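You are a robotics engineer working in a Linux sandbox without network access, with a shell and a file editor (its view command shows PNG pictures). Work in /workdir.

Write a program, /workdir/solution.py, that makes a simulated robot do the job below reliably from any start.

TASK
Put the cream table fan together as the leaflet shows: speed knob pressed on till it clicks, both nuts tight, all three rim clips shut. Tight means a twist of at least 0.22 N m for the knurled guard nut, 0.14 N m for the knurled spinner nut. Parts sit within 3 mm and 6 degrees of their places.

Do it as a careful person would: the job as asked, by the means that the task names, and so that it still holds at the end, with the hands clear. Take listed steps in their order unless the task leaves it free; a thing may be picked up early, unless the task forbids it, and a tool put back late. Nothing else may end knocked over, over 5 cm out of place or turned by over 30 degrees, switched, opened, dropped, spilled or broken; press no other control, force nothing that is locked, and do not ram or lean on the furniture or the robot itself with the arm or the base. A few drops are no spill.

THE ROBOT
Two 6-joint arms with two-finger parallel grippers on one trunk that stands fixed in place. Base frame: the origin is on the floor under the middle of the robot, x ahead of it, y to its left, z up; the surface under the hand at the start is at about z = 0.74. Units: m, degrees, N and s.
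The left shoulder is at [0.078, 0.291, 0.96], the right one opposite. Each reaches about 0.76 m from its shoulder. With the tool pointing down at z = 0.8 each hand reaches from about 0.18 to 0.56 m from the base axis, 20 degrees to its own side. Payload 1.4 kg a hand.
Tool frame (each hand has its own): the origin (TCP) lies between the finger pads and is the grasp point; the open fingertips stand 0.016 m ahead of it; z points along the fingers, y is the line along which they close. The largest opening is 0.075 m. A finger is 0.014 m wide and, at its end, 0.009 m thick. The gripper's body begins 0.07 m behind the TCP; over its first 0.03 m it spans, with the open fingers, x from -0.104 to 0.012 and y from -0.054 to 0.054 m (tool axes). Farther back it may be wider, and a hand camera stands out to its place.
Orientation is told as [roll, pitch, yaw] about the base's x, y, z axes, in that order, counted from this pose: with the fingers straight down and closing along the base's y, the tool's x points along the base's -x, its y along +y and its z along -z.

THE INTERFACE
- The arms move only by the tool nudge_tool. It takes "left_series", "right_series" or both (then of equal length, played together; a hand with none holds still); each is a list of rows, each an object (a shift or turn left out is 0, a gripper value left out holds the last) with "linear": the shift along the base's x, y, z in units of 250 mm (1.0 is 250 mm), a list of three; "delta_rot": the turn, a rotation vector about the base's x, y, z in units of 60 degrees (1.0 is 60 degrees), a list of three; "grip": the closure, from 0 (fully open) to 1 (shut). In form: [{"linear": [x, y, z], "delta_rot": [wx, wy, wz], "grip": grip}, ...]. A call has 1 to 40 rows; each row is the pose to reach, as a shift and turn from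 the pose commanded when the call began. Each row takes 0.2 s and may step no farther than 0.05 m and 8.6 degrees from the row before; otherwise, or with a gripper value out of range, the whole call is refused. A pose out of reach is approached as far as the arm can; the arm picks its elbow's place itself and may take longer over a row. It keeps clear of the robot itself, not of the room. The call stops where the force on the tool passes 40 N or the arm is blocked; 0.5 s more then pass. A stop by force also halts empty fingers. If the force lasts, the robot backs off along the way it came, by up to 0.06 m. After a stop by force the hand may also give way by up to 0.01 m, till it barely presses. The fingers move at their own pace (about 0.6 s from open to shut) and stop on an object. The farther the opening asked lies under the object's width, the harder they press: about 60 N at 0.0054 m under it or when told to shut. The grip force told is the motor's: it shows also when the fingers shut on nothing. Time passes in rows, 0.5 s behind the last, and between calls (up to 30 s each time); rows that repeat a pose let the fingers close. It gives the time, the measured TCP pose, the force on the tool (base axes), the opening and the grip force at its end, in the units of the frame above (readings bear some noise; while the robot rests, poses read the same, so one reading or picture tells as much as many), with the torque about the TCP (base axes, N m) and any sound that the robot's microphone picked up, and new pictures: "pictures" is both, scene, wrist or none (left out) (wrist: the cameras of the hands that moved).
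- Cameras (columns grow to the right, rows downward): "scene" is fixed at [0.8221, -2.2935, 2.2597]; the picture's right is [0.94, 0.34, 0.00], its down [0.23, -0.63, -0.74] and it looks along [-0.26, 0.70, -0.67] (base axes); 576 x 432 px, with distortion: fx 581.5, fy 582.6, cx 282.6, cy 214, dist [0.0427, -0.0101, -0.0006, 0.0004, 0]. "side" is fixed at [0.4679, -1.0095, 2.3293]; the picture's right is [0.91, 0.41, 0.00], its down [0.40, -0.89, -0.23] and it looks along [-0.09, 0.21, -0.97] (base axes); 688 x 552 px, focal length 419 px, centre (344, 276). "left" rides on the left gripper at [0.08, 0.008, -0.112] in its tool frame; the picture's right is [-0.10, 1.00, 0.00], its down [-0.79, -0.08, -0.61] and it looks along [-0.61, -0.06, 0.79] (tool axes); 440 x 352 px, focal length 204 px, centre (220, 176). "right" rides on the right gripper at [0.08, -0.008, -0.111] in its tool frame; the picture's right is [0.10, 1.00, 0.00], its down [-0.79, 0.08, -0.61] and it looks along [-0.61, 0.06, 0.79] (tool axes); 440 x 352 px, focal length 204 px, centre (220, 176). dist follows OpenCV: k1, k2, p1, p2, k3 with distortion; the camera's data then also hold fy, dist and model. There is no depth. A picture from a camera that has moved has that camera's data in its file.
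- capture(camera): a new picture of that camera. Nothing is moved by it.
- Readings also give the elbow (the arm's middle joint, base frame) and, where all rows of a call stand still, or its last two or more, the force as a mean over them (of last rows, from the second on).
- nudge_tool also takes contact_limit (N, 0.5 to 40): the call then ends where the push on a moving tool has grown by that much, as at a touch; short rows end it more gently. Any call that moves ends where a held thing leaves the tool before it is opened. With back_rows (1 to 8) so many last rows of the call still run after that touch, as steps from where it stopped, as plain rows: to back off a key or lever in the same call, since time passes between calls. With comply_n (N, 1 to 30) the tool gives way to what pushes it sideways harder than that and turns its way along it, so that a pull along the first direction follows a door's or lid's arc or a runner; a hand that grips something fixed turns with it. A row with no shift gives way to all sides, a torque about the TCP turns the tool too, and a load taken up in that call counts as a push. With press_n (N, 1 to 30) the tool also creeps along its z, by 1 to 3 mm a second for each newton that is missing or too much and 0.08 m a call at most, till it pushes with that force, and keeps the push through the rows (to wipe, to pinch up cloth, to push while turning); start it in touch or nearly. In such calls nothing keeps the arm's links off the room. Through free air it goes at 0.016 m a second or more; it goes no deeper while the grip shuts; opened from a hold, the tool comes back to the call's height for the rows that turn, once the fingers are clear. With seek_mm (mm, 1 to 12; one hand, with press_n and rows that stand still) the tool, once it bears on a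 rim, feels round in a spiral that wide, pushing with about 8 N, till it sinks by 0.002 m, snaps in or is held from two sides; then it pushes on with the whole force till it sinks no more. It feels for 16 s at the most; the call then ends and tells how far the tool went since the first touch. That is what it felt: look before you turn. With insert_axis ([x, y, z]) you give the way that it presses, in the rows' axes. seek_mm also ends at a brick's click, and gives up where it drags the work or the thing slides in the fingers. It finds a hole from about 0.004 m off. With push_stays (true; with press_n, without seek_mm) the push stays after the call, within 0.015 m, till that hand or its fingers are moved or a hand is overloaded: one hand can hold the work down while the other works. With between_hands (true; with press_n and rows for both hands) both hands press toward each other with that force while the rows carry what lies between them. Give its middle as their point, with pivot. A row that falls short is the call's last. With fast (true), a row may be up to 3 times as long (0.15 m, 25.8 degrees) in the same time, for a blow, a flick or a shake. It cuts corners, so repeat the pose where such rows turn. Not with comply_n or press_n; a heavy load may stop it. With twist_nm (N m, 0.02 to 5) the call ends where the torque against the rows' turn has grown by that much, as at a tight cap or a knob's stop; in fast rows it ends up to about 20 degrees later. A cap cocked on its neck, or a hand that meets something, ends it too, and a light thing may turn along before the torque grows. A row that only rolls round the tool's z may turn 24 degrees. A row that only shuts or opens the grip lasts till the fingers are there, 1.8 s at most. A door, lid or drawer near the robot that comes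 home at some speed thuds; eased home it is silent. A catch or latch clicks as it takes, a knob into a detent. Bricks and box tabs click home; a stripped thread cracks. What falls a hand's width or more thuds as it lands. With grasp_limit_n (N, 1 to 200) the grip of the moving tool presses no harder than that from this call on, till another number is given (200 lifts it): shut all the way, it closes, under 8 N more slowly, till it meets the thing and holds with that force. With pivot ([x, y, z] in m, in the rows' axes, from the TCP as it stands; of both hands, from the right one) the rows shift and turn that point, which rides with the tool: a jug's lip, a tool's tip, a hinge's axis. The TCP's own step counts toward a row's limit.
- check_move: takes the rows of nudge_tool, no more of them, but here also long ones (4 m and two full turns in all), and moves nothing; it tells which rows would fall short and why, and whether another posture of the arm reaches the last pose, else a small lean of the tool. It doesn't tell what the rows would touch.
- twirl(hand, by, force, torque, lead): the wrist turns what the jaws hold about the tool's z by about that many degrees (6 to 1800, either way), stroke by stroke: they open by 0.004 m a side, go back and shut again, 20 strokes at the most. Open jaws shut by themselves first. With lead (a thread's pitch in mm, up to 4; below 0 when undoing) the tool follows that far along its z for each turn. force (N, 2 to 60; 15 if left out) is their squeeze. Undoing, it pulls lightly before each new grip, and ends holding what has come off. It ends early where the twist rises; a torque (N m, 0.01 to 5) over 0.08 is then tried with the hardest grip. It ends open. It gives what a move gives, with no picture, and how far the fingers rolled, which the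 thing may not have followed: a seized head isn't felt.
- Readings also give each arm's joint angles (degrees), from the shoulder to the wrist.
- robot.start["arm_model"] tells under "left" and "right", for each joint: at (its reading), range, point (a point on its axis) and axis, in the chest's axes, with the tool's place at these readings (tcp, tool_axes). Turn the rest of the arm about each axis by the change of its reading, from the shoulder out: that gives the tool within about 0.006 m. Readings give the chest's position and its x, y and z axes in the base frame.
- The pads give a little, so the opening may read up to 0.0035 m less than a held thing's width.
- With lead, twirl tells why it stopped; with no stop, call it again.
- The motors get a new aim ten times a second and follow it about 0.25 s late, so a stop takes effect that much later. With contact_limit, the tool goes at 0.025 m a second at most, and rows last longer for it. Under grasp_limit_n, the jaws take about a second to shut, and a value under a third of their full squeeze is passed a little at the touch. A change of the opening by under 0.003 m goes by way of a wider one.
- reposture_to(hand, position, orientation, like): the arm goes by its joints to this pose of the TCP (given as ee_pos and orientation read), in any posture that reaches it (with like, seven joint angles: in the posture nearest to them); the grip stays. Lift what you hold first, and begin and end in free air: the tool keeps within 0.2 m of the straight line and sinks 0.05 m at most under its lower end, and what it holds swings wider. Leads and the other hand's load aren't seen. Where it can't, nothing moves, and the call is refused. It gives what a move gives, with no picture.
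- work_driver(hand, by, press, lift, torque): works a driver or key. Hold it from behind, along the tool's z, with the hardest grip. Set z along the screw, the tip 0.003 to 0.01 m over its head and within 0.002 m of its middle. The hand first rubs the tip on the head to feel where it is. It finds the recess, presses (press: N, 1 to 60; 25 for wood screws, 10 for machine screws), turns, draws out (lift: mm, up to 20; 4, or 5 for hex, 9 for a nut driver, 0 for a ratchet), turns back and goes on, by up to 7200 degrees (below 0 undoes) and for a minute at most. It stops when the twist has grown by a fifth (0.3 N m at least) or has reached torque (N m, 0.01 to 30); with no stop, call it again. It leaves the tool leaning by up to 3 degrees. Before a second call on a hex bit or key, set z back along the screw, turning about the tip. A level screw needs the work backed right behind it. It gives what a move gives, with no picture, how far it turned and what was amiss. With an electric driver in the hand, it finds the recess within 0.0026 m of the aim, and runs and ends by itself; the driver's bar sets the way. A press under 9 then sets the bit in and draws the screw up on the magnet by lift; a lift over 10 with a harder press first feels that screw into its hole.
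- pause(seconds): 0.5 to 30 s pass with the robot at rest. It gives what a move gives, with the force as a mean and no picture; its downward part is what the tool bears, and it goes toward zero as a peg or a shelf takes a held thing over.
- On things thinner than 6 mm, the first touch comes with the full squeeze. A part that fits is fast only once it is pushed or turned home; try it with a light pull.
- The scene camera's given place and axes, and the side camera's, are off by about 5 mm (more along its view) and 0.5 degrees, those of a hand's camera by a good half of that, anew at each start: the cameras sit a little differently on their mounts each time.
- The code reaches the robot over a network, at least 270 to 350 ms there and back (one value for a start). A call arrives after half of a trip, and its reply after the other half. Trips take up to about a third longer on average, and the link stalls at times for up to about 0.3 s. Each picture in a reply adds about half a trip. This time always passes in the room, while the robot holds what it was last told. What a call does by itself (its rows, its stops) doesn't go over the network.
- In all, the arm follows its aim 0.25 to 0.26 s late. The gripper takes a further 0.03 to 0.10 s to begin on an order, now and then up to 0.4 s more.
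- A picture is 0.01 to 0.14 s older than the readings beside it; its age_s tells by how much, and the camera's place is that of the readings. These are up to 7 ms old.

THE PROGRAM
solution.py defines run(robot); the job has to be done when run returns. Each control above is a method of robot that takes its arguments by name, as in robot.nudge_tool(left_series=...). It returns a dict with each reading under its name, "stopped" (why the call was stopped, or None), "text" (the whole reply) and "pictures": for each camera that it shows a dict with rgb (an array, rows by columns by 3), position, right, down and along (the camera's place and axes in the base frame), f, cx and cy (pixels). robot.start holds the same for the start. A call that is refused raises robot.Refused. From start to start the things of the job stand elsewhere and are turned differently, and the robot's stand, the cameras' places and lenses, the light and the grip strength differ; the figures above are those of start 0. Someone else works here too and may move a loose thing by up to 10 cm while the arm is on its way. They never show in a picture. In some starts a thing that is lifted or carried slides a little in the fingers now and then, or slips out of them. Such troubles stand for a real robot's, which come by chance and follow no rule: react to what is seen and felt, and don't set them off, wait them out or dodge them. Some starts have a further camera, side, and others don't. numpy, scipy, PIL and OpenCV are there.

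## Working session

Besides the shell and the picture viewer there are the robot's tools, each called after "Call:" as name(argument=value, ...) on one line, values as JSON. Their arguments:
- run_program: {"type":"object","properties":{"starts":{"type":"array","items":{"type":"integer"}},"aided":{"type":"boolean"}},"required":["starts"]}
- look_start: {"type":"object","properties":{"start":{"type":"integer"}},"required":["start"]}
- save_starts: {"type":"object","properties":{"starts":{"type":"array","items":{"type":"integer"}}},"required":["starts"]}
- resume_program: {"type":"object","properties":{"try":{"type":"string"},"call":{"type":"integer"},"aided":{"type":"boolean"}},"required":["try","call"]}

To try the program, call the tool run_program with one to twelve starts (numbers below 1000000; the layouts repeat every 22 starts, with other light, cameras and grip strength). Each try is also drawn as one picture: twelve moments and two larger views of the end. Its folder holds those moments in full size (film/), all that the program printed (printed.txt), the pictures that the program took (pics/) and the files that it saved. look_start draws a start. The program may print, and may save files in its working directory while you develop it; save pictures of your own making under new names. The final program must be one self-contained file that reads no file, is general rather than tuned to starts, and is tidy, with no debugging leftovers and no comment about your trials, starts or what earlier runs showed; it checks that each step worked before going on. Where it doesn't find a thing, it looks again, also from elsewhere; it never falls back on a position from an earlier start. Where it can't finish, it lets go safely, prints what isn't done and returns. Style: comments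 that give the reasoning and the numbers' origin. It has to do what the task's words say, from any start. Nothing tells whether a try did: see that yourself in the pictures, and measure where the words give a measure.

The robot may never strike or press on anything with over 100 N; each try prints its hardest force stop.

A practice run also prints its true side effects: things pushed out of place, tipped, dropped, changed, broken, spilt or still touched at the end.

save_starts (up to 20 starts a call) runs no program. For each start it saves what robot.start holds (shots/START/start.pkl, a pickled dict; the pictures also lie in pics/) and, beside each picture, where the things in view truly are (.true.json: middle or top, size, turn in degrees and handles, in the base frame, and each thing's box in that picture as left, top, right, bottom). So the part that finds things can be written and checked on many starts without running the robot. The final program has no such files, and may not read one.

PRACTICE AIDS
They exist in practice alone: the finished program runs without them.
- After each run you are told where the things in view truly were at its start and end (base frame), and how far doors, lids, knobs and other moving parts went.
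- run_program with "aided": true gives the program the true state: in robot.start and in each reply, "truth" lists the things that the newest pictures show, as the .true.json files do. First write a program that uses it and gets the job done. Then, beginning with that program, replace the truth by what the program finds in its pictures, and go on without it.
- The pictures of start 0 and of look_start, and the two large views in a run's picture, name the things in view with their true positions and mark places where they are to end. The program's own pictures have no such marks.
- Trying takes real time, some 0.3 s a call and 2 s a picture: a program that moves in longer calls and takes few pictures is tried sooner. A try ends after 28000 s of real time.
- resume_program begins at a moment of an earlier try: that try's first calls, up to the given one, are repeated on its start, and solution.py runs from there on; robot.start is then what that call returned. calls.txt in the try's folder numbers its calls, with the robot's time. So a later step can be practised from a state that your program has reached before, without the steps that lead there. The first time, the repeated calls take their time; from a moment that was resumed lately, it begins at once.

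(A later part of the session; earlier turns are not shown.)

Call:
run_program(starts=[264,265,266,267,268,269,270,271,272,273,274,275], aided=true)

```text
start 264: the program ran to its end; ended at 1013 s after 434 calls; force stops 0; side effects: none; picture: runs/044_start264/film.png
truly, at the start (base frame, m): cream table fan middle [0.427, -0.075, 0.841], turned -42.0 degrees; rear guard middle [0.579, -0.272, 0.757], turned 65.0 degrees; blue propeller middle [0.656, -0.028, 0.753], turned -130.0 degrees; front guard middle [0.278, 0.076, 0.768], turned -47.0 degrees; speed knob middle [0.425, 0.197, 0.749], turned 43.0 degrees; knurled guard nut middle [0.489, 0.157, 0.747], turned 158.0 degrees; knurled spinner nut middle [0.571, 0.14, 0.749], turned -159.0 degrees; back rim clip middle [0.353, 0.147, 0.748], turned to 110.0 degrees (shut 0.0, open 110.0); right rim clip middle [0.302, -0.025, 0.748], turned to 110.0 degrees (shut 0.0, open 110.0); red plug middle [0.288, 0.285, 0.746], turned -45.0 degrees; red test lead middle [0.181, 0.207, 0.742]; left rim clip middle [0.179, 0.105, 0.748], turned to 110.0 degrees (shut 0.0, open 110.0); red plug middle [0.26, 0.314, 0.746], turned -45.0 degrees; yellow plug middle [0.232, 0.342, 0.746], turned -45.0 degrees; yellow test lead middle [0.124, 0.263, 0.742]; yellow plug middle [0.203, 0.37, 0.746], turned -45.0 degrees
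truly, at the end (base frame, m): cream table fan middle [0.427, -0.075, 0.841], turned -42.0 degrees; rear guard middle [0.447, -0.053, 0.907], turned 138.0 degrees; blue propeller middle [0.443, -0.051, 0.922], turned -169.0 degrees; front guard middle [0.632, 0.029, 0.768], turned -74.0 degrees; knurled guard nut middle [0.532, -0.175, 0.747], turned 58.0 degrees; knurled spinner nut middle [0.55, -0.293, 0.749], turned -160.0 degrees; red test lead middle [0.181, 0.207, 0.742]; yellow test lead middle [0.124, 0.263, 0.742]
truly, parts that move: back rim clip turns from 0 (shut) to 110 (open) degrees: 110 at the start, 109.9 to 110 on the way, 109.9 at the end; right rim clip turns from 0 (shut) to 110 (open) degrees: 110 at the start, 110 to 110 on the way, 110 at the end; left rim clip turns from 0 (shut) to 110 (open) degrees: 110 at the start, 97.7 to 110 on the way, 97.7 at the end
{'speed knob': 0, 'rear guard': 0, 'guard nut': 1, 'propeller': 1, 'spinner nut': 2, 'front guard': 1}
fit_guard_nut: the guard nut has slipped out of the fingers
fit_propeller: the propeller has slipped out of the fingers
fit_spinner: the spinner nut has slipped out of the fingers
fit_spinner: the spinner nut has slipped out of the fingers
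fit_front_guard: the front guard has slipped out of the fingers
calls 434 clock 1012.0 real 1371 cpu 165

start 265: the program ran to its end; ended at 844 s after 348 calls; force stops 0; side effects: none; picture: runs/044_start265/film.png
truly, at the start (base frame, m): cream table fan middle [0.429, -0.07, 0.841], turned -42.0 degrees; rear guard middle [0.563, -0.206, 0.757], turned -38.0 degrees; blue propeller middle [0.67, -0.01, 0.753], turned 39.0 degrees; front guard middle [0.289, 0.08, 0.768], turned -35.0 degrees; speed knob middle [0.462, 0.11, 0.749], turned 54.0 degrees; knurled guard nut middle [0.514, 0.054, 0.747], turned 136.0 degrees; knurled spinner nut middle [0.354, 0.254, 0.749], turned -148.0 degrees; back rim clip middle [0.349, 0.164, 0.748], turned to 110.0 degrees (shut 0.0, open 110.0); red plug middle [0.288, 0.285, 0.746], turned -45.0 degrees; red test lead middle [0.181, 0.207, 0.742]; red plug middle [0.26, 0.314, 0.746], turned -45.0 degrees; right rim clip middle [0.332, -0.014, 0.748], turned to 110.0 degrees (shut 0.0, open 110.0); yellow plug middle [0.232, 0.342, 0.746], turned -45.0 degrees; yellow test lead middle [0.124, 0.263, 0.742]
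truly, at the end (base frame, m): cream table fan middle [0.429, -0.07, 0.841], turned -42.0 degrees; rear guard middle [0.449, -0.047, 0.907], turned -43.0 degrees; blue propeller middle [0.448, -0.042, 0.953], turned -32.0 degrees; front guard middle [0.289, 0.08, 0.768], turned -35.0 degrees; speed knob middle [0.462, 0.11, 0.749], turned 54.0 degrees; knurled guard nut middle [0.399, 0.144, 0.747], turned -114.0 degrees; knurled spinner nut middle [0.354, 0.254, 0.749], turned -148.0 degrees; red plug middle [0.288, 0.285, 0.746], turned -45.0 degrees; yellow test lead middle [0.124, 0.263, 0.742]; red test lead middle [0.181, 0.207, 0.742]; back rim clip middle [0.349, 0.164, 0.748], turned to 110.0 degrees (shut 0.0, open 110.0); red plug middle [0.062, 0.512, 0.746], turned -45.0 degrees; red plug middle [0.034, 0.54, 0.746], turned -45.0 degrees; yellow plug middle [0.005, 0.568, 0.746], turned -45.0 degrees; red test lead middle [-0.045, 0.433, 0.742]
truly, parts that move: back rim clip turns from 0 (shut) to 110 (open) degrees: 110 at the start, 110 to 110 on the way, 110 at the end; right rim clip turns from 0 (shut) to 110 (open) degrees: 110 at the start, 110 to 110 on the way, 110 at the end; left rim clip turns from 0 (shut) to 110 (open) degrees: 110 at the start, 110 to 110 on the way, 110 at the end
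{'speed knob': 0, 'rear guard': 0, 'guard nut': 0, 'propeller': 1, 'spinner nut': 2, 'front guard': 1}
fit_propeller: the propeller has slipped out of the fingers
fit_propeller: the propeller is not to be seen
fit_propeller: the propeller is not to be seen
calls 348 clock 812.7 real 1463 cpu 244

start 266: the program ran to its end; ended at 719 s after 307 calls; force stops 0; side effects: tf spinner is still touched; picture: runs/044_start266/film.png
truly, at the start (base frame, m): cream table fan middle [0.427, -0.084, 0.841], turned -41.0 degrees; rear guard middle [0.559, -0.216, 0.757], turned -48.0 degrees; blue propeller middle [0.691, -0.051, 0.753], turned 5.0 degrees; front guard middle [0.316, 0.116, 0.768], turned -52.0 degrees; speed knob middle [0.438, 0.188, 0.749], turned 30.0 degrees; knurled guard nut middle [0.406, 0.256, 0.747], turned -21.0 degrees; knurled spinner nut middle [0.576, 0.068, 0.749], turned -144.0 degrees; red plug middle [0.175, 0.398, 0.746], turned -45.0 degrees; yellow plug middle [0.203, 0.37, 0.746], turned -45.0 degrees; red plug middle [0.147, 0.427, 0.746], turned -45.0 degrees; yellow plug middle [0.232, 0.342, 0.746], turned -45.0 degrees; black plug middle [0.119, 0.455, 0.746], turned -45.0 degrees; red plug middle [0.26, 0.314, 0.746], turned -45.0 degrees; black plug middle [0.09, 0.483, 0.746], turned -45.0 degrees; red plug middle [0.288, 0.285, 0.746], turned -45.0 degrees; yellow test lead middle [0.124, 0.263, 0.742]
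truly, at the end (base frame, m): cream table fan middle [0.427, -0.084, 0.841], turned -41.0 degrees; rear guard middle [0.446, -0.061, 0.907], turned -41.0 degrees; blue propeller middle [0.446, -0.066, 0.922], turned -47.0 degrees; front guard middle [0.316, 0.116, 0.768], turned -52.0 degrees; speed knob middle [0.438, 0.188, 0.749], turned 30.0 degrees; knurled guard nut middle [0.406, 0.256, 0.747], turned -21.0 degrees; knurled spinner nut middle [0.445, -0.06, 0.975], turned -70.0 degrees; right rim clip middle [0.331, 0.014, 0.748], turned to 110.0 degrees (shut 0.0, open 110.0); back rim clip middle [0.397, 0.18, 0.748], turned to 110.0 degrees (shut 0.0, open 110.0); left rim clip middle [0.22, 0.154, 0.748], turned to 110.0 degrees (shut 0.0, open 110.0); leaflet middle [0.72, 0.197, 0.872], turned -45.0 degrees; red test lead middle [0.181, 0.207, 0.742]
truly, parts that move: left rim clip turns from 0 (shut) to 110 (open) degrees: 110 at the start, 110 to 110 on the way, 110 at the end; back rim clip turns from 0 (shut) to 110 (open) degrees: 110 at the start, 110 to 110 on the way, 110 at the end; right rim clip turns from 0 (shut) to 110 (open) degrees: 110 at the start, 110 to 110 on the way, 110 at the end
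{'speed knob': 0, 'rear guard': 1, 'guard nut': 0, 'propeller': 0, 'spinner nut': 2, 'front guard': 1}
fit_rear_guard: the rear guard has slipped out of the fingers
fit_spinner: the spinner nut has slipped out of the fingers
fit_spinner: the spinner nut has slipped out of the fingers
fit_spinner: the spinner nut lies the other way round
fit_spinner: the spinner nut lies the other way round
calls 307 clock 719.2 real 1073 cpu 127

start 267: the program ran to its end; ended at 1339 s after 519 calls; force stops 0; side effects: none; picture: runs/044_start267/film.png
truly, at the start (base frame, m): cream table fan middle [0.535, -0.164, 0.841], turned -45.0 degrees; rear guard middle [0.655, -0.289, 0.757], turned -47.0 degrees; blue propeller middle [0.722, -0.064, 0.753], turned -39.0 degrees; front guard middle [0.429, -0.015, 0.768], turned -48.0 degrees; speed knob middle [0.527, 0.216, 0.749], turned 91.0 degrees; knurled guard nut middle [0.627, 0.046, 0.747], turned 55.0 degrees; knurled spinner nut middle [0.448, 0.167, 0.749], turned -102.0 degrees; black plug middle [0.189, 0.384, 0.746], turned -45.0 degrees; black plug middle [0.161, 0.413, 0.746], turned -45.0 degrees; red plug middle [0.217, 0.356, 0.746], turned -45.0 degrees; red plug middle [0.246, 0.328, 0.746], turned -45.0 degrees; yellow plug middle [0.274, 0.299, 0.746], turned -45.0 degrees; yellow plug middle [0.076, 0.497, 0.746], turned -45.0 degrees; yellow plug middle [0.302, 0.271, 0.746], turned -45.0 degrees; yellow plug middle [0.048, 0.526, 0.746], turned -45.0 degrees; red plug middle [0.331, 0.243, 0.746], turned -45.0 degrees
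truly, at the end (base frame, m): cream table fan middle [0.535, -0.164, 0.841], turned -45.0 degrees; rear guard middle [0.557, -0.143, 0.907], turned -45.0 degrees; blue propeller middle [0.611, 0.032, 0.753], turned -16.0 degrees; front guard middle [0.427, -0.017, 0.768], turned -48.0 degrees; speed knob middle [0.527, 0.216, 0.749], turned 91.0 degrees; knurled guard nut middle [0.609, -0.316, 0.747], turned 54.0 degrees; knurled spinner nut middle [0.556, -0.143, 0.952], turned -84.0 degrees; red plug middle [0.246, 0.328, 0.746], turned -45.0 degrees; red plug middle [0.217, 0.356, 0.746], turned -45.0 degrees; yellow plug middle [0.274, 0.299, 0.746], turned -45.0 degrees; black plug middle [0.189, 0.384, 0.746], turned -45.0 degrees; yellow plug middle [0.302, 0.271, 0.746], turned -45.0 degrees; black plug middle [0.161, 0.413, 0.746], turned -45.0 degrees; red plug middle [0.331, 0.243, 0.746], turned -45.0 degrees; red plug middle [0.359, 0.214, 0.746], turned -45.0 degrees; red test lead middle [0.139, 0.249, 0.742]
truly, parts that move: left rim clip turns from 0 (shut) to 110 (open) degrees: 110 at the start, 110 to 110 on the way, 110 at the end; back rim clip turns from 0 (shut) to 110 (open) degrees: 110 at the start, 110 to 110 on the way, 110 at the end; right rim clip turns from 0 (shut) to 110 (open) degrees: 110 at the start, 110 to 110 on the way, 110 at the end
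{'speed knob': 0, 'rear guard': 0, 'guard nut': 1, 'propeller': 1, 'spinner nut': 2, 'front guard': 1}
fit_guard_nut: the guard nut has slipped out of the fingers
fit_propeller: no hand could carry the propeller to the fan from where it was
fit_propeller: no hand could carry the propeller to the fan from where it was
fit_propeller: no hand could carry the propeller to the fan from where it was
fit_propeller: no hand could carry the propeller to the fan from where it was
fit_propeller: no hand could carry the propeller to the fan from where it was
fit_propeller: no hand could carry the propeller to the fan from where it was
fit_propeller: no hand could carry the propeller to the fan from where it was
fit_propeller: no hand could carry the propeller to the fan from where it was
fit_propeller: no hand could carry the propeller to the fan from where it was
fit_spinner: the spinner nut has slipped out of the fingers
fit_spinner: the spinner nut is not to be seen
fit_spinner: the spinner nut is not to be seen
calls 519 clock 1307.8 real 1856 cpu 407

start 268: the program ran to its end; ended at 947 s after 418 calls; force stops 0; side effects: none; picture: runs/044_start268/film.png
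truly, at the start (base frame, m): cream table fan middle [0.444, -0.09, 0.841], turned -54.0 degrees; rear guard middle [0.583, -0.212, 0.757], turned -45.0 degrees; blue propeller middle [0.685, -0.045, 0.753], turned 7.0 degrees; front guard middle [0.267, 0.091, 0.768], turned -52.0 degrees; speed knob middle [0.373, 0.001, 0.749], turned -25.0 degrees; knurled guard nut middle [0.573, 0.13, 0.747], turned 111.0 degrees; knurled spinner nut middle [0.343, 0.239, 0.749], turned -63.0 degrees; left rim clip middle [0.171, 0.13, 0.748], turned to 110.0 degrees (shut 0.0, open 110.0); back rim clip middle [0.349, 0.154, 0.748], turned to 110.0 degrees (shut 0.0, open 110.0); right rim clip middle [0.281, -0.011, 0.748], turned to 110.0 degrees (shut 0.0, open 110.0); red test lead middle [0.181, 0.207, 0.742]; red plug middle [0.288, 0.285, 0.746], turned -45.0 degrees; red plug middle [0.26, 0.314, 0.746], turned -45.0 degrees; yellow test lead middle [0.124, 0.263, 0.742]; yellow plug middle [0.232, 0.342, 0.746], turned -45.0 degrees; yellow plug middle [0.203, 0.37, 0.746], turned -45.0 degrees
truly, at the end (base frame, m): cream table fan middle [0.444, -0.09, 0.841], turned -54.0 degrees; rear guard middle [0.468, -0.073, 0.907], turned -54.0 degrees; blue propeller middle [0.468, -0.077, 0.922], turned -49.0 degrees; front guard middle [0.299, 0.171, 0.768], turned -121.0 degrees; speed knob middle [0.15, 0.129, 0.749], turned 119.0 degrees; knurled guard nut middle [0.575, -0.254, 0.747], turned 13.0 degrees; knurled spinner nut middle [0.347, 0.246, 0.749], turned 165.0 degrees; back rim clip middle [0.212, 0.225, 0.794], turned to 67.9 degrees (shut 0.0, open 110.0); yellow plug middle [0.232, 0.342, 0.746], turned -45.0 degrees; red plug middle [0.26, 0.314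, 0.746], turned -45.0 degrees; yellow plug middle [0.203, 0.37, 0.746], turned -45.0 degrees; red plug middle [0.288, 0.285, 0.746], turned -45.0 degrees; red plug middle [0.175, 0.398, 0.746], turned -45.0 degrees; left rim clip middle [0.39, 0.22, 0.788], turned to 110.0 degrees (shut 0.0, open 110.0); yellow test lead middle [0.124, 0.263, 0.742]; red test lead middle [0.18, 0.208, 0.742]
truly, parts that move: left rim clip turns from 0 (shut) to 110 (open) degrees: 110 at the start, 110 to 110 on the way, 110 at the end; back rim clip turns from 0 (shut) to 110 (open) degrees: 110 at the start, 67.9 to 110 on the way, 67.9 at the end; right rim clip turns from 0 (shut) to 110 (open) degrees: 110 at the start, 107.5 to 110 on the way, 107.5 at the end
{'speed knob': 0, 'rear guard': 0, 'guard nut': 1, 'propeller': 0, 'spinner nut': 2, 'front guard': 1}
fit_rear_guard: the rear guard is not where it was
fit_guard_nut: the guard nut has slipped out of the fingers
fit_spinner: the spinner nut has slipped out of the fingers
fit_spinner: the spinner nut has slipped out of the fingers
fit_front_guard: the front guard has slipped out of the fingers
calls 418 clock 945.9 real 1291 cpu 119

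start 269: the program ran to its end; ended at 1425 s after 604 calls; force stops 0; side effects: none; picture: runs/044_start269/film.png
truly, at the start (base frame, m): cream table fan middle [0.403, -0.046, 0.841], turned -37.0 degrees; rear guard middle [0.536, -0.188, 0.757], turned -43.0 degrees; blue propeller middle [0.656, -0.016, 0.753], turned 5.0 degrees; front guard middle [0.273, 0.092, 0.768], turned -45.0 degrees; speed knob middle [0.502, 0.069, 0.749], turned 143.0 degrees; knurled guard nut middle [0.483, 0.151, 0.747], turned 109.0 degrees; knurled spinner nut middle [0.434, 0.2, 0.749], turned 2.0 degrees; back rim clip middle [0.346, 0.165, 0.748], turned to 110.0 degrees (shut 0.0, open 110.0); left rim clip middle [0.173, 0.119, 0.748], turned to 110.0 degrees (shut 0.0, open 110.0); right rim clip middle [0.299, -0.008, 0.748], turned to 110.0 degrees (shut 0.0, open 110.0); red plug middle [0.253, 0.321, 0.746], turned -45.0 degrees; red test lead middle [0.146, 0.242, 0.742]; red plug middle [0.225, 0.349, 0.746], turned -45.0 degrees; yellow plug middle [0.196, 0.377, 0.746], turned -45.0 degrees; yellow test lead middle [0.089, 0.299, 0.742]; yellow plug middle [0.168, 0.405, 0.746], turned -45.0 degrees
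truly, at the end (base frame, m): cream table fan middle [0.403, -0.046, 0.841], turned -37.0 degrees; rear guard middle [0.421, -0.022, 0.907], turned -36.0 degrees; blue propeller middle [0.421, -0.027, 0.922], turned -46.0 degrees; front guard middle [0.422, -0.022, 0.949], turned -36.0 degrees; speed knob middle [0.478, 0.052, 0.749], turned 115.0 degrees; knurled guard nut middle [0.542, -0.151, 0.747], turned 76.0 degrees; knurled spinner nut middle [0.438, 0.202, 0.749], turned 62.0 degrees; red plug middle [0.225, 0.349, 0.746], turned -45.0 degrees; red plug middle [0.253, 0.321, 0.746], turned -45.0 degrees; yellow plug middle [0.196, 0.377, 0.746], turned -45.0 degrees; yellow plug middle [0.168, 0.405, 0.746], turned -45.0 degrees; red plug middle [0.14, 0.434, 0.746], turned -45.0 degrees; right rim clip middle [0.465, -0.116, 0.928], turned to 108.4 degrees (shut 0.0, open 110.0); red test lead middle [0.146, 0.242, 0.742]; yellow test lead middle [0.089, 0.299, 0.742]; black plug middle [0.083, 0.49, 0.746], turned -45.0 degrees
truly, parts that move: back rim clip turns from 0 (shut) to 110 (open) degrees: 110 at the start, 109.5 to 110 on the way, 109.5 at the end; left rim clip turns from 0 (shut) to 110 (open) degrees: 110 at the start, 103.5 to 110 on the way, 103.5 at the end; right rim clip turns from 0 (shut) to 110 (open) degrees: 110 at the start, 108.4 to 110 on the way, 108.4 at the end
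{'speed knob': 0, 'rear guard': 0, 'guard nut': 1, 'propeller': 1, 'spinner nut': 2, 'front guard': 1}
fit_guard_nut: the guard nut has slipped out of the fingers
fit_propeller: the propeller has slipped out of the fingers
fit_spinner: the spinner nut has slipped out of the fingers
fit_spinner: the spinner nut has slipped out of the fingers
fit_front_guard: the front guard has slipped out of the fingers
calls 604 clock 1425.3 real 1798 cpu 268

start 270: the program ran to its end; ended at 979 s after 440 calls; force stops 0; side effects: none; picture: runs/044_start270/film.png
truly, at the start (base frame, m): cream table fan middle [0.434, -0.065, 0.841], turned -50.0 degrees; rear guard middle [0.569, -0.23, 0.757], turned -46.0 degrees; blue propeller middle [0.691, -0.051, 0.753], turned 5.0 degrees; front guard middle [0.29, 0.081, 0.768], turned -51.0 degrees; speed knob middle [0.41, 0.182, 0.749], turned -29.0 degrees; knurled guard nut middle [0.534, 0.18, 0.747], turned -178.0 degrees; knurled spinner nut middle [0.566, 0.113, 0.749], turned 126.0 degrees; right rim clip middle [0.307, -0.021, 0.748], turned to 110.0 degrees (shut 0.0, open 110.0); red plug middle [0.175, 0.398, 0.746], turned -45.0 degrees; yellow plug middle [0.203, 0.37, 0.746], turned -45.0 degrees; red plug middle [0.147, 0.427, 0.746], turned -45.0 degrees; yellow plug middle [0.232, 0.342, 0.746], turned -45.0 degrees; red plug middle [0.26, 0.314, 0.746], turned -45.0 degrees; red plug middle [0.288, 0.285, 0.746], turned -45.0 degrees; left rim clip middle [0.194, 0.118, 0.748], turned to 110.0 degrees (shut 0.0, open 110.0); yellow test lead middle [0.124, 0.263, 0.742]
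truly, at the end (base frame, m): cream table fan middle [0.433, -0.065, 0.841], turned -50.0 degrees; rear guard middle [0.456, -0.046, 0.907], turned -50.0 degrees; blue propeller middle [0.456, -0.051, 0.922], turned -57.0 degrees; front guard middle [0.456, -0.045, 0.949], turned -51.0 degrees; speed knob middle [0.41, 0.182, 0.749], turned -29.0 degrees; knurled guard nut middle [0.534, 0.18, 0.747], turned -178.0 degrees; knurled spinner nut middle [0.544, -0.165, 0.749], turned -56.0 degrees; red plug middle [0.26, 0.314, 0.746], turned -45.0 degrees; red plug middle [0.288, 0.285, 0.746], turned -45.0 degrees; right rim clip middle [0.471, -0.147, 0.929], turned to 109.9 degrees (shut 0.0, open 110.0); red test lead middle [0.181, 0.207, 0.742]; yellow test lead middle [0.124, 0.263, 0.742]; left rim clip middle [0.359, -0.008, 0.929], turned to 109.9 degrees (shut 0.0, open 110.0); back rim clip middle [0.536, 0.019, 0.929], turned to 109.9 degrees (shut 0.0, open 110.0)
truly, parts that move: right rim clip turns from 0 (shut) to 110 (open) degrees: 110 at the start, 109.9 to 110 on the way, 109.9 at the end; left rim clip turns from 0 (shut) to 110 (open) degrees: 110 at the start, 109.9 to 110 on the way, 109.9 at the end; back rim clip turns from 0 (shut) to 110 (open) degrees: 110 at the start, 109.9 to 110 on the way, 109.9 at the end
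{'speed knob': 0, 'rear guard': 0, 'guard nut': 0, 'propeller': 1, 'spinner nut': 2, 'front guard': 1}
fit_rear_guard: the rear guard is not where it was
fit_propeller: the propeller has slipped out of the fingers
fit_spinner: the spinner nut has slipped out of the fingers
fit_spinner: the spinner nut has slipped out of the fingers
fit_front_guard: the front guard has slipped out of the fingers
calls 440 clock 978.7 real 1310 cpu 116

start 271: the program ran to its end; ended at 1260 s after 525 calls; force stops 0; side effects: none; picture: runs/044_start271/film.png
truly, at the start (base frame, m): cream table fan middle [0.459, -0.078, 0.841], turned -37.0 degrees; rear guard middle [0.587, -0.223, 0.757], turned -46.0 degrees; blue propeller middle [0.721, -0.075, 0.753], turned 130.0 degrees; front guard middle [0.291, 0.068, 0.768], turned -46.0 degrees; speed knob middle [0.477, 0.153, 0.749], turned -134.0 degrees; knurled guard nut middle [0.411, 0.186, 0.747], turned 28.0 degrees; knurled spinner nut middle [0.306, 0.244, 0.749], turned -139.0 degrees; back rim clip middle [0.365, 0.14, 0.748], turned to 110.0 degrees (shut 0.0, open 110.0); left rim clip middle [0.192, 0.096, 0.748], turned to 110.0 degrees (shut 0.0, open 110.0); red test lead middle [0.181, 0.207, 0.742]; red plug middle [0.288, 0.285, 0.746], turned -45.0 degrees; right rim clip middle [0.317, -0.033, 0.748], turned to 110.0 degrees (shut 0.0, open 110.0); red plug middle [0.26, 0.314, 0.746], turned -45.0 degrees; yellow plug middle [0.232, 0.342, 0.746], turned -45.0 degrees; yellow test lead middle [0.124, 0.263, 0.742]
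truly, at the end (base frame, m): cream table fan middle [0.459, -0.078, 0.841], turned -37.0 degrees; rear guard middle [0.478, -0.054, 0.907], turned -37.0 degrees; blue propeller middle [0.482, -0.052, 0.922], turned 58.0 degrees; front guard middle [0.291, 0.068, 0.768], turned -46.0 degrees; speed knob middle [0.477, 0.153, 0.749], turned -134.0 degrees; knurled guard nut middle [0.408, 0.182, 0.747], turned 27.0 degrees; knurled spinner nut middle [0.432, -0.094, 0.906], turned -42.0 degrees; red plug middle [0.288, 0.285, 0.746], turned -45.0 degrees; yellow test lead middle [0.124, 0.263, 0.742]; red test lead middle [0.181, 0.207, 0.742]; red plug middle [0.062, 0.512, 0.746], turned -45.0 degrees; back rim clip middle [0.365, 0.14, 0.748], turned to 110.0 degrees (shut 0.0, open 110.0); red plug middle [0.034, 0.54, 0.746], turned -45.0 degrees; yellow plug middle [0.005, 0.568, 0.746], turned -45.0 degrees; red test lead middle [-0.045, 0.433, 0.742]
truly, parts that move: back rim clip turns from 0 (shut) to 110 (open) degrees: 110 at the start, 110 to 110 on the way, 110 at the end; left rim clip turns from 0 (shut) to 110 (open) degrees: 110 at the start, 110 to 110 on the way, 110 at the end; right rim clip turns from 0 (shut) to 110 (open) degrees: 110 at the start, 110 to 110 on the way, 110 at the end
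{'speed knob': 0, 'rear guard': 1, 'guard nut': 1, 'propeller': 1, 'spinner nut': 2, 'front guard': 1}
fit_rear_guard: the rear guard has slipped out of the fingers
fit_guard_nut: the guard nut has slipped out of the fingers
fit_propeller: the propeller has slipped out of the fingers
fit_spinner: the spinner nut has slipped out of the fingers
fit_spinner: the spinner nut is not to be seen
fit_spinner: the spinner nut is not to be seen
calls 525 clock 1229.3 real 1730 cpu 324

start 272: the program ran to its end; ended at 881 s after 374 calls; force stops 0; side effects: tf spinner is still touched; picture: runs/044_start272/film.png
truly, at the start (base frame, m): cream table fan middle [0.454, -0.101, 0.841], turned -45.0 degrees; rear guard middle [0.576, -0.224, 0.757], turned -49.0 degrees; blue propeller middle [0.715, -0.079, 0.753], turned -146.0 degrees; front guard middle [0.306, 0.073, 0.768], turned -43.0 degrees; speed knob middle [0.563, 0.124, 0.749], turned 90.0 degrees; knurled guard nut middle [0.544, 0.032, 0.747], turned 151.0 degrees; knurled spinner nut middle [0.341, 0.264, 0.749], turned 7.0 degrees; back rim clip middle [0.377, 0.148, 0.748], turned to 110.0 degrees (shut 0.0, open 110.0); left rim clip middle [0.206, 0.097, 0.748], turned to 110.0 degrees (shut 0.0, open 110.0); right rim clip middle [0.336, -0.026, 0.748], turned to 110.0 degrees (shut 0.0, open 110.0); red test lead middle [0.181, 0.207, 0.742]; red plug middle [0.288, 0.285, 0.746], turned -45.0 degrees; red plug middle [0.26, 0.314, 0.746], turned -45.0 degrees; yellow plug middle [0.232, 0.342, 0.746], turned -45.0 degrees
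truly, at the end (base frame, m): cream table fan middle [0.454, -0.101, 0.841], turned -45.0 degrees; rear guard middle [0.476, -0.079, 0.907], turned -46.0 degrees; blue propeller middle [0.473, -0.075, 0.922], turned 158.0 degrees; front guard middle [0.306, 0.073, 0.768], turned -43.0 degrees; speed knob middle [0.563, 0.124, 0.749], turned 90.0 degrees; knurled guard nut middle [0.466, 0.087, 0.747], turned 82.0 degrees; knurled spinner nut middle [0.475, -0.08, 0.965], turned 40.0 degrees; right rim clip middle [0.336, -0.026, 0.748], turned to 110.0 degrees (shut 0.0, open 110.0); red plug middle [0.26, 0.314, 0.746], turned -45.0 degrees; red plug middle [0.288, 0.285, 0.746], turned -45.0 degrees; back rim clip middle [0.377, 0.148, 0.748], turned to 110.0 degrees (shut 0.0, open 110.0); red test lead middle [0.181, 0.207, 0.742]; leaflet middle [0.712, 0.212, 0.872], turned -45.0 degrees
truly, parts that move: back rim clip turns from 0 (shut) to 110 (open) degrees: 110 at the start, 110 to 110 on the way, 110 at the end; left rim clip turns from 0 (shut) to 110 (open) degrees: 110 at the start, 110 to 110 on the way, 110 at the end; right rim clip turns from 0 (shut) to 110 (open) degrees: 110 at the start, 110 to 110 on the way, 110 at the end
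{'speed knob': 0, 'rear guard': 0, 'guard nut': 0, 'propeller': 1, 'spinner nut': 2, 'front guard': 1}
fit_propeller: the propeller has slipped out of the fingers
fit_spinner: the spinner nut has slipped out of the fingers
fit_spinner: the spinner nut is not where it was
fit_spinner: the spinner nut has shifted in the fingers
fit_spinner: the right hand cannot reach [ 0.495 -0.077  0.99 ]
fit_spinner: the right hand cannot reach [ 0.495 -0.077  0.99 ]
fit_spinner: the right hand cannot reach [ 0.495 -0.077  0.99 ]
fit_spinner: the right hand cannot reach [ 0.495 -0.077  0.99 ]
fit_spinner: the right hand cannot reach [ 0.495 -0.077  0.99 ]
fit_spinner: the right hand cannot reach [ 0.495 -0.077  0.99 ]
calls 374 clock 876.4 real 1387 cpu 199

start 273: the program ran to its end; ended at 1709 s after 709 calls; force stops 0; side effects: none; picture: runs/044_start273/film.png
truly, at the start (base frame, m): cream table fan middle [0.472, -0.109, 0.841], turned -48.0 degrees; rear guard middle [0.616, -0.252, 0.757], turned -46.0 degrees; blue propeller middle [0.736, -0.099, 0.753], turned 19.0 degrees; front guard middle [0.354, 0.04, 0.768], turned -37.0 degrees; speed knob middle [0.641, 0.082, 0.749], turned -30.0 degrees; knurled guard nut middle [0.471, 0.143, 0.747], turned -168.0 degrees; knurled spinner nut middle [0.509, 0.221, 0.749], turned -82.0 degrees; red plug middle [0.182, 0.391, 0.746], turned -45.0 degrees; red plug middle [0.21, 0.363, 0.746], turned -45.0 degrees; black plug middle [0.154, 0.42, 0.746], turned -45.0 degrees; yellow plug middle [0.239, 0.335, 0.746], turned -45.0 degrees; yellow plug middle [0.267, 0.306, 0.746], turned -45.0 degrees; red plug middle [0.097, 0.476, 0.746], turned -45.0 degrees; red plug middle [0.295, 0.278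, 0.746], turned -45.0 degrees; red plug middle [0.069, 0.505, 0.746], turned -45.0 degrees; red plug middle [0.323, 0.25, 0.746], turned -45.0 degrees
truly, at the end (base frame, m): cream table fan middle [0.472, -0.109, 0.841], turned -48.0 degrees; rear guard middle [0.494, -0.09, 0.907], turned -49.0 degrees; blue propeller middle [0.495, -0.095, 0.922], turned -36.0 degrees; front guard middle [0.495, -0.089, 0.949], turned -51.0 degrees; speed knob middle [0.641, 0.082, 0.749], turned -30.0 degrees; knurled guard nut middle [0.471, 0.143, 0.747], turned -168.0 degrees; knurled spinner nut middle [0.555, -0.277, 0.749], turned 55.0 degrees; red plug middle [0.295, 0.279, 0.746], turned -45.0 degrees; right rim clip middle [0.512, -0.191, 0.929], turned to 110.0 degrees (shut 0.0, open 110.0); red plug middle [0.323, 0.25, 0.746], turned -45.0 degrees; yellow test lead middle [0.16, 0.228, 0.742]; red plug middle [0.097, 0.476, 0.746], turned -45.0 degrees; red test lead middle [0.217, 0.171, 0.742]; red plug middle [0.069, 0.505, 0.746], turned -45.0 degrees; yellow plug middle [0.041, 0.533, 0.746], turned -45.0 degrees; red test lead middle [-0.01, 0.398, 0.742]
truly, parts that move: back rim clip turns from 0 (shut) to 110 (open) degrees: 110 at the start, 109.2 to 110 on the way, 109.2 at the end; left rim clip turns from 0 (shut) to 110 (open) degrees: 110 at the start, 109.9 to 110 on the way, 109.9 at the end; right rim clip turns from 0 (shut) to 110 (open) degrees: 110 at the start, 110 to 110 on the way, 110 at the end
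{'speed knob': 0, 'rear guard': 1, 'guard nut': 0, 'propeller': 0, 'spinner nut': 2, 'front guard': 1}
fit_rear_guard: the rear guard has slipped out of the fingers
fit_spinner: the spinner nut has slipped out of the fingers
fit_spinner: the spinner nut is not where it was
fit_front_guard: the front guard has slipped out of the fingers
fit_front_guard: the front guard is not to be seen
fit_front_guard: the front guard is not to be seen
calls 709 clock 1677.8 real 2029 cpu 370

start 274: the program ran to its end; ended at 1065 s after 461 calls; force stops 0; side effects: none; picture: runs/044_start274/film.png
truly, at the start (base frame, m): cream table fan middle [0.504, -0.042, 0.841], turned 140.0 degrees; rear guard middle [0.64, -0.206, 0.757], turned 116.0 degrees; blue propeller middle [0.726, 0.003, 0.753], turned -46.0 degrees; front guard middle [0.317, 0.109, 0.768], turned -40.0 degrees; speed knob middle [0.399, 0.263, 0.749], turned 145.0 degrees; knurled guard nut middle [0.592, 0.076, 0.747], turned -34.0 degrees; knurled spinner nut middle [0.482, 0.169, 0.749], turned 146.0 degrees; left rim clip middle [0.215, 0.128, 0.748], turned to 110.0 degrees (shut 0.0, open 110.0); back rim clip middle [0.384, 0.188, 0.748], turned to 110.0 degrees (shut 0.0, open 110.0); red test lead middle [0.217, 0.242, 0.742]; red plug middle [0.324, 0.321, 0.746], turned -45.0 degrees; right rim clip middle [0.352, 0.012, 0.748], turned to 110.0 degrees (shut 0.0, open 110.0); red plug middle [0.295, 0.349, 0.746], turned -45.0 degrees; yellow test lead middle [0.16, 0.299, 0.742]; yellow plug middle [0.267, 0.377, 0.746], turned -45.0 degrees; yellow plug middle [0.239, 0.405, 0.746], turned -45.0 degrees
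truly, at the end (base frame, m): cream table fan middle [0.504, -0.042, 0.841], turned 140.0 degrees; rear guard middle [0.485, -0.065, 0.907], turned 141.0 degrees; blue propeller middle [0.48, -0.065, 0.922], turned -136.0 degrees; front guard middle [0.485, -0.064, 0.949], turned 18.0 degrees; speed knob middle [0.399, 0.263, 0.749], turned 145.0 degrees; knurled guard nut middle [0.473, 0.085, 0.747], turned -64.0 degrees; knurled spinner nut middle [0.468, 0.186, 0.749], turned 114.0 degrees; left rim clip middle [0.416, -0.141, 0.929], turned to 109.2 degrees (shut 0.0, open 110.0); yellow plug middle [0.267, 0.377, 0.746], turned -45.0 degrees; red plug middle [0.295, 0.349, 0.746], turned -45.0 degrees; yellow plug middle [0.239, 0.405, 0.746], turned -45.0 degrees; red plug middle [0.324, 0.321, 0.746], turned -45.0 degrees; red plug middle [0.21, 0.434, 0.746], turned -45.0 degrees; red plug middle [0.182, 0.462, 0.746], turned -45.0 degrees; yellow test lead middle [0.16, 0.299, 0.742]; red test lead middle [0.217, 0.242, 0.742]
truly, parts that move: left rim clip turns from 0 (shut) to 110 (open) degrees: 110 at the start, 109.2 to 110 on the way, 109.2 at the end; back rim clip turns from 0 (shut) to 110 (open) degrees: 110 at the start, 103.3 to 110 on the way, 103.3 at the end; right rim clip turns from 0 (shut) to 110 (open) degrees: 110 at the start, 109.9 to 110 on the way, 109.9 at the end
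{'speed knob': 0, 'rear guard': 0, 'guard nut': 0, 'propeller': 1, 'spinner nut': 2, 'front guard': 1}
fit_propeller: the propeller has slipped out of the fingers
fit_spinner: the spinner nut has slipped out of the fingers
fit_spinner: the spinner nut has slipped out of the fingers
fit_front_guard: the front guard has slipped out of the fingers
calls 461 clock 1065.0 real 1479 cpu 152

start 275: the program ran to its end; ended at 1024 s after 461 calls; force stops 0; side effects: none; picture: runs/044_start275/film.png
truly, at the start (base frame, m): cream table fan middle [0.444, -0.081, 0.841], turned -41.0 degrees; rear guard middle [0.566, -0.218, 0.757], turned -51.0 degrees; blue propeller middle [0.691, -0.051, 0.753], turned 5.0 degrees; front guard middle [0.296, 0.089, 0.768], turned -33.0 degrees; speed knob middle [0.354, 0.268, 0.749], turned -145.0 degrees; knurled guard nut middle [0.547, 0.166, 0.747], turned 8.0 degrees; knurled spinner nut middle [0.508, 0.114, 0.749], turned -47.0 degrees; back rim clip middle [0.352, 0.176, 0.748], turned to 110.0 degrees (shut 0.0, open 110.0); red test lead middle [0.181, 0.207, 0.742]; red plug middle [0.288, 0.285, 0.746], turned -45.0 degrees; red plug middle [0.26, 0.314, 0.746], turned -45.0 degrees; right rim clip middle [0.343, -0.003, 0.748], turned to 110.0 degrees (shut 0.0, open 110.0); yellow plug middle [0.232, 0.342, 0.746], turned -45.0 degrees; yellow test lead middle [0.124, 0.263, 0.742]; yellow plug middle [0.203, 0.37, 0.746], turned -45.0 degrees
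truly, at the end (base frame, m): cream table fan middle [0.444, -0.081, 0.841], turned -41.0 degrees; rear guard middle [0.463, -0.058, 0.907], turned -40.0 degrees; blue propeller middle [0.464, -0.064, 0.922], turned -47.0 degrees; front guard middle [0.464, -0.058, 0.949], turned -38.0 degrees; speed knob middle [0.354, 0.268, 0.749], turned -145.0 degrees; knurled guard nut middle [0.547, 0.166, 0.747], turned 8.0 degrees; knurled spinner nut middle [0.318, 0.245, 0.749], turned -24.0 degrees; yellow plug middle [0.232, 0.342, 0.746], turned -45.0 degrees; yellow plug middle [0.203, 0.37, 0.746], turned -45.0 degrees; red plug middle [0.26, 0.314, 0.746], turned -45.0 degrees; right rim clip middle [0.502, -0.154, 0.929], turned to 109.1 degrees (shut 0.0, open 110.0); yellow test lead middle [0.124, 0.263, 0.742]; red test lead middle [0.181, 0.207, 0.742]; left rim clip middle [0.362, -0.043, 0.928], turned to 108.5 degrees (shut 0.0, open 110.0)
truly, parts that move: back rim clip turns from 0 (shut) to 110 (open) degrees: 110 at the start, 109.9 to 110 on the way, 109.9 at the end; right rim clip turns from 0 (shut) to 110 (open) degrees: 110 at the start, 109.1 to 110 on the way, 109.1 at the end; left rim clip turns from 0 (shut) to 110 (open) degrees: 110 at the start, 108.5 to 110 on the way, 108.5 at the end
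{'speed knob': 0, 'rear guard': 0, 'guard nut': 0, 'propeller': 0, 'spinner nut': 2, 'front guard': 1}
fit_spinner: the spinner nut has slipped out of the fingers
fit_spinner: the spinner nut has slipped out of the fingers
fit_front_guard: the front guard has slipped out of the fingers
calls 461 clock 1024.3 real 1426 cpu 160
```

```bash
cd /workdir; for d in runs/044_*; do echo "=== $d"; grep -h "DROPPED\|RESULT\|FOUND" $d/trace.txt | tr -s ' ' | cut -c1-110 | paste -sd'|' | sed 's/DROPPED/\n D/g; s/at \[[^]]*\] from fan//g; s/FOUND [a-z ]*\[[^]]*\]/F/g' | cut -c1-260; grep -h "TRUTH" $d/trace.txt | tail -1 | tr -s ' '| cut -c1-160; done
```

```text
=== runs/044_start264
 129 275 
 D guard nut  [ -0.9 2.1 172.4] None| 151 323 F tilt 2 from fan [ -0.4 -0.1 165.2]| 163 351 RESULT ok guard nut| 198 425 F tilt 0 from fan [145.2 -30.8 6. ]| 241 519 
 D propeller  [ 1.3 -0.6 209.1] None| 258 561 F tilt 0 from fan [ -0. 0.5 179.7]| 270 613 RESULT ok propeller| 310 693 
 D spinner nut  [ -0.4 0.5 223. ] None| 327 735 F tilt 2 from fan [ 0.7 -2.1 209.2]| 340 788 RESULT ok spinner nut| 351 806 
 D spinner nut  [ -0.3 0.4 205.4] None| 371 853 F tilt 3 from fan [ 0.1 -1.2 210. ]| 382 901 RESULT ok spinner nut| 411 966 F tilt 0 from fan [ 238.8 -105.7 6.4]| 429 1003 
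 D front guard  [ 5.2 2.9 242.4] None| 434 1012 RESULT failed front guard
 434 1012 TRUTH front guard fresh [0.632, 0.029, 0.768] z [0.74, 0.796] yaw -74.0 tilt 180 from fan [ 82.8 184.5 28. ]
=== runs/044_start265
 171 385 
 D propeller  [ -2.4 1.5 230.3] None| 348 813 RESULT failed propeller
 348 813 TRUTH propeller fresh [0.448, -0.042, 0.953] z [0.873, 1.032] yaw -32.0 tilt 44 from fan [ -4.6 3.5 213. ]
=== runs/044_start266
 88 194 
 D rear guard  [ 2. 5.2 207.3] None| 106 236 F tilt 20 from fan [ 4.5 13. 177.2]| 117 270 RESULT ok rear guard| 217 484 
 D spinner nut  [ 0.1 0.1 206.1] None| 237 532 F tilt 3 from fan [ 0.5 -0.5 208.5]| 248 574 RESULT ok spinner nut| 260 596 
 D spinner nut  [ -0. -0.1 218.2] None| 278 638 F tilt 16 from fan [ -0.5 -0.8 209.1]| 305 716 RESULT ok spinner nut
 306 716 TRUTH spinner nut fresh [0.446, -0.06, 0.962] z [0.952, 0.972] yaw -70.0 tilt 0 from fan [ -1.4 0.6 222. ]
=== runs/044_start267
 152 315 
 D guard nut  [-140.2 114.3 198.2] thud| 188 408 F tilt 0 from fan [-169.3 136.2 6.9]| 202 438 RESULT ok guard nut| 231 502 F tilt 0 from fan [-169. 136.7 6.7]| 304 691 F tilt 0 from fan [-88.7 162.5 11.1]| 335 880 
 D spinner nut  [ 0.9 2.4 221.6] None| 519 1308 RESULT failed spinner nut
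 519 1308 TRUTH spinner nut fresh [0.556, -0.143, 0.952] z [0.942, 0.961] yaw -84.0 tilt 0 from fan [ 0. -0.3 212. ]
=== runs/044_start268
 98 219 F tilt 0 from fan [149.9 -46. 17.9]| 152 337 
 D guard nut  [ 0.1 -3.8 216.7] None| 169 378 F tilt 1 from fan [ 0. 1.2 167.4]| 182 404 RESULT ok guard nut| 215 477 F tilt 0 from fan [209.1 -24.1 4.5]| 296 650 
 D spinner nut  [ 1.7 -0.7 206.2] None| 318 700 F tilt 1 from fan [ 0.5 0.7 209. ]| 329 721 RESULT ok spinner nut| 342 751 
 D spinner nut  [ 0.1 0.4 206.5] None| 364 800 F tilt 2 from fan [ 0.2 0.4 209.1]| 375 846 RESULT ok spinner nut| 401 910 F tilt 0 from fan [-325.2 89.4 7.6]| 413 939 
 D front guard  [ -8.1 0.9 223.2] None| 418 946 RESULT failed front guard
 418 946 TRUTH front guard fresh [0.299, 0.171, 0.768] z [0.74, 0.796] yaw -121.0 tilt 180 from fan [-296.4 6.1 28. ]
=== runs/044_start269
 195 421 
 D guard nut  [ -0.2 -0.3 169.5] None| 216 470 F tilt 2 from fan [ -0.7 -0.3 165.1]| 228 495 RESULT ok guard nut| 262 569 F tilt 0 from fan [172.7 -31.6 5.7]| 288 622 
 D propeller  [ -1.5 1.2 204.5] None| 306 667 F tilt 1 from fan [ -0.5 -0.2 179.6]| 317 717 RESULT ok propeller| 357 798 
 D spinner nut  [ 0.2 0.5 214.3] None| 375 842 F tilt 5 from fan [ -0.2 0. 209.3]| 386 888 RESULT ok spinner nut| 389 894 
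 D spinner nut  [ 0.8 -0.2 212.6] None| 407 934 F tilt 5 from fan [ 0.1 -0.1 209.4]| 418 980 RESULT ok spinner nut| 445 1047 F tilt 0 from fan [-121. 189.9 8.8]| 457 1074 
 D front guard  [-25. 79.3 219.5] thud| 562 1328 F tilt 0 from fan [-87.7 178.3 28.8]| 577 1366 RESULT ok front guard
 563 1328 TRUTH front guard fresh [0.458, 0.173, 0.768] z [0.74, 0.796] yaw -37.0 tilt 0 from fan [-87.9 178. 28. ]
=== runs/044_start270
 99 221 F tilt 0 from fan [214.7 27.5 17.8]| 175 388 
 D propeller  [ -0.1 0.2 208.8] None| 194 433 F tilt 0 from fan [ -1.6 -0.3 179.7]| 210 494 RESULT ok propeller| 260 593 
 D spinner nut  [ 0.8 0.4 224. ] None| 279 640 F tilt 1 from fan [ -0.2 -0.5 208.6]| 291 664 RESULT ok spinner nut| 302 683 
 D spinner nut  [ -0.1 -0.1 206.8] None| 324 732 F tilt 1 from fan [ -0.2 -1.3 209.6]| 335 754 RESULT ok spinner nut| 367 832 F tilt 0 from fan [147. -8. 6.9]| 389 875 
 D front guard  [ 3.1 2.4 198.1] None| 408 920 F tilt 0 from fan [ -1.2 -0.7 208.1]| 420 943 RESULT ok front guard
 409 920 TRUTH front guard fresh [0.456, -0.046, 0.949] z [0.921, 0.977] yaw -49.0 tilt 0 from fan [ 0.2 -0.2 209. ]
=== runs/044_start271
 82 176 
 D rear guard  [ 78.2 -56.4 313.5] thud| 113 265 F tilt 0 from fan [ 143. -102.5 17.6]| 124 289 RESULT ok rear guard| 162 367 
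 D guard nut  [-198.2 151.4 38.3] None| 176 404 F tilt 0 from fan [-196.7 146.2 5.7]| 190 432 RESULT ok guard nut| 216 491 F tilt 0 from fan [-197.5 148.2 6.5]| 260 580 
 D propeller  [ 0.1 0.2 205.4] None| 279 626 F tilt 0 from fan [ -0.1 -0.3 179.4]| 292 676 RESULT ok propeller| 334 759 
 D spinner nut  [ 1.7 -0.4 212.1] None| 525 1229 RESULT failed spinner nut
 525 1229 TRUTH spinner nut fresh [0.432, -0.094, 0.906] z [0.889, 0.923] yaw -42.0 tilt 153 from fan [-11.9 -59. 166. ]
=== runs/044_start272
 161 356 
 D propeller  [ -0.3 2.6 223.2] None| 177 397 F tilt 0 from fan [ 0.1 -0.9 180.3]| 188 446 RESULT ok propeller| 235 536 
 D spinner nut  [ -0.2 0.5 205. ] None| 257 584 F tilt 55 from fan [ 0.4 -1. 208.9]| 355 822 F tilt 50 from fan [ 0. -0.6 208.3]| 374 876 RESULT failed spinner nut
 374 876 TRUTH spinner nut fresh [0.475, -0.08, 0.965] z [0.956, 0.975] yaw 40.0 tilt 0 from fan [ -0. -0.3 225. ]
=== runs/044_start273
 89 199 
 D rear guard  [ 1.9 5. 174.7] None| 107 242 F tilt 0 from fan [ -0.5 -0.6 166.8]| 118 273 RESULT ok rear guard| 237 526 
 D spinner nut  [-245.7 0.2 172.7] None| 334 785 F tilt 132 from fan [-394.5 80.7 14.3]| 372 875 F tilt 178 from fan [-166.8 194.9 9.3]| 398 950 F tilt 176 from fan [-166.3 194.4 9.7]| 440 1054 F tilt 175 from fan [183.2 -72.7 7.1]| 483 1166 F tilt 180 from fa
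 D front guard  [ 2.5 4.2 232.3] None| 709 1678 RESULT failed front guard
 709 1678 TRUTH front guard fresh [0.495, -0.089, 0.949] z [0.921, 0.977] yaw -51.0 tilt 0 from fan [ 0.5 0.5 209. ]
=== runs/044_start274
 160 350 
 D propeller  [ -0.4 -4. 231.1] None| 177 389 F tilt 13 from fan [ -6.7 -28.9 177.8]| 188 437 RESULT ok propeller| 239 536 
 D spinner nut  [112.8 -91.4 205. ] thud| 277 638 F tilt 90 from fan [ 195.8 -196. 15.3]| 309 714 F tilt 0 from fan [ 173.1 -180.6 7.7]| 323 744 RESULT ok spinner nut| 335 772 
 D spinner nut  [ -0.4 0.5 209.3] None| 356 820 F tilt 2 from fan [ -0.9 -0.2 209.9]| 368 843 RESULT ok spinner nut| 394 908 F tilt 0 from fan [ 174. -181.7 8.6]| 407 933 
 D front guard  [241.6 -89. 202.9] None| 424 978 F tilt 0 from fan [236.4 -57.4 28.3]| 436 1011 RESULT ok front guard
 425 978 TRUTH front guard fresh [0.34, 0.13, 0.768] z [0.74, 0.796] yaw -45.0 tilt 0 from fan [236.2 -56.3 28. ]
=== runs/044_start275
 172 353 
 D spinner nut  [ -5.9 93.3 270.7] thud| 276 599 F tilt 0 from fan [-29.7 127.2 7.2]| 309 683 RESULT ok spinner nut| 311 689 
 D spinner nut  [-258.5 144.3 128.1] None| 343 779 F tilt 0 from fan [-308. 134.3 8.1]| 357 808 RESULT ok spinner nut| 385 869 F tilt 0 from fan [-307.3 136.5 8. ]| 403 907 
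 D front guard  [ 1.9 2.9 224.7] None| 420 947 F tilt 0 from fan [ 0.1 -1.1 207.3]| 435 976 RESULT ok front guard
 421 947 TRUTH front guard fresh [0.463, -0.059, 0.949] z [0.921, 0.977] yaw -40.0 tilt 0 from fan [ -0.1 -0.9 209. ]
```

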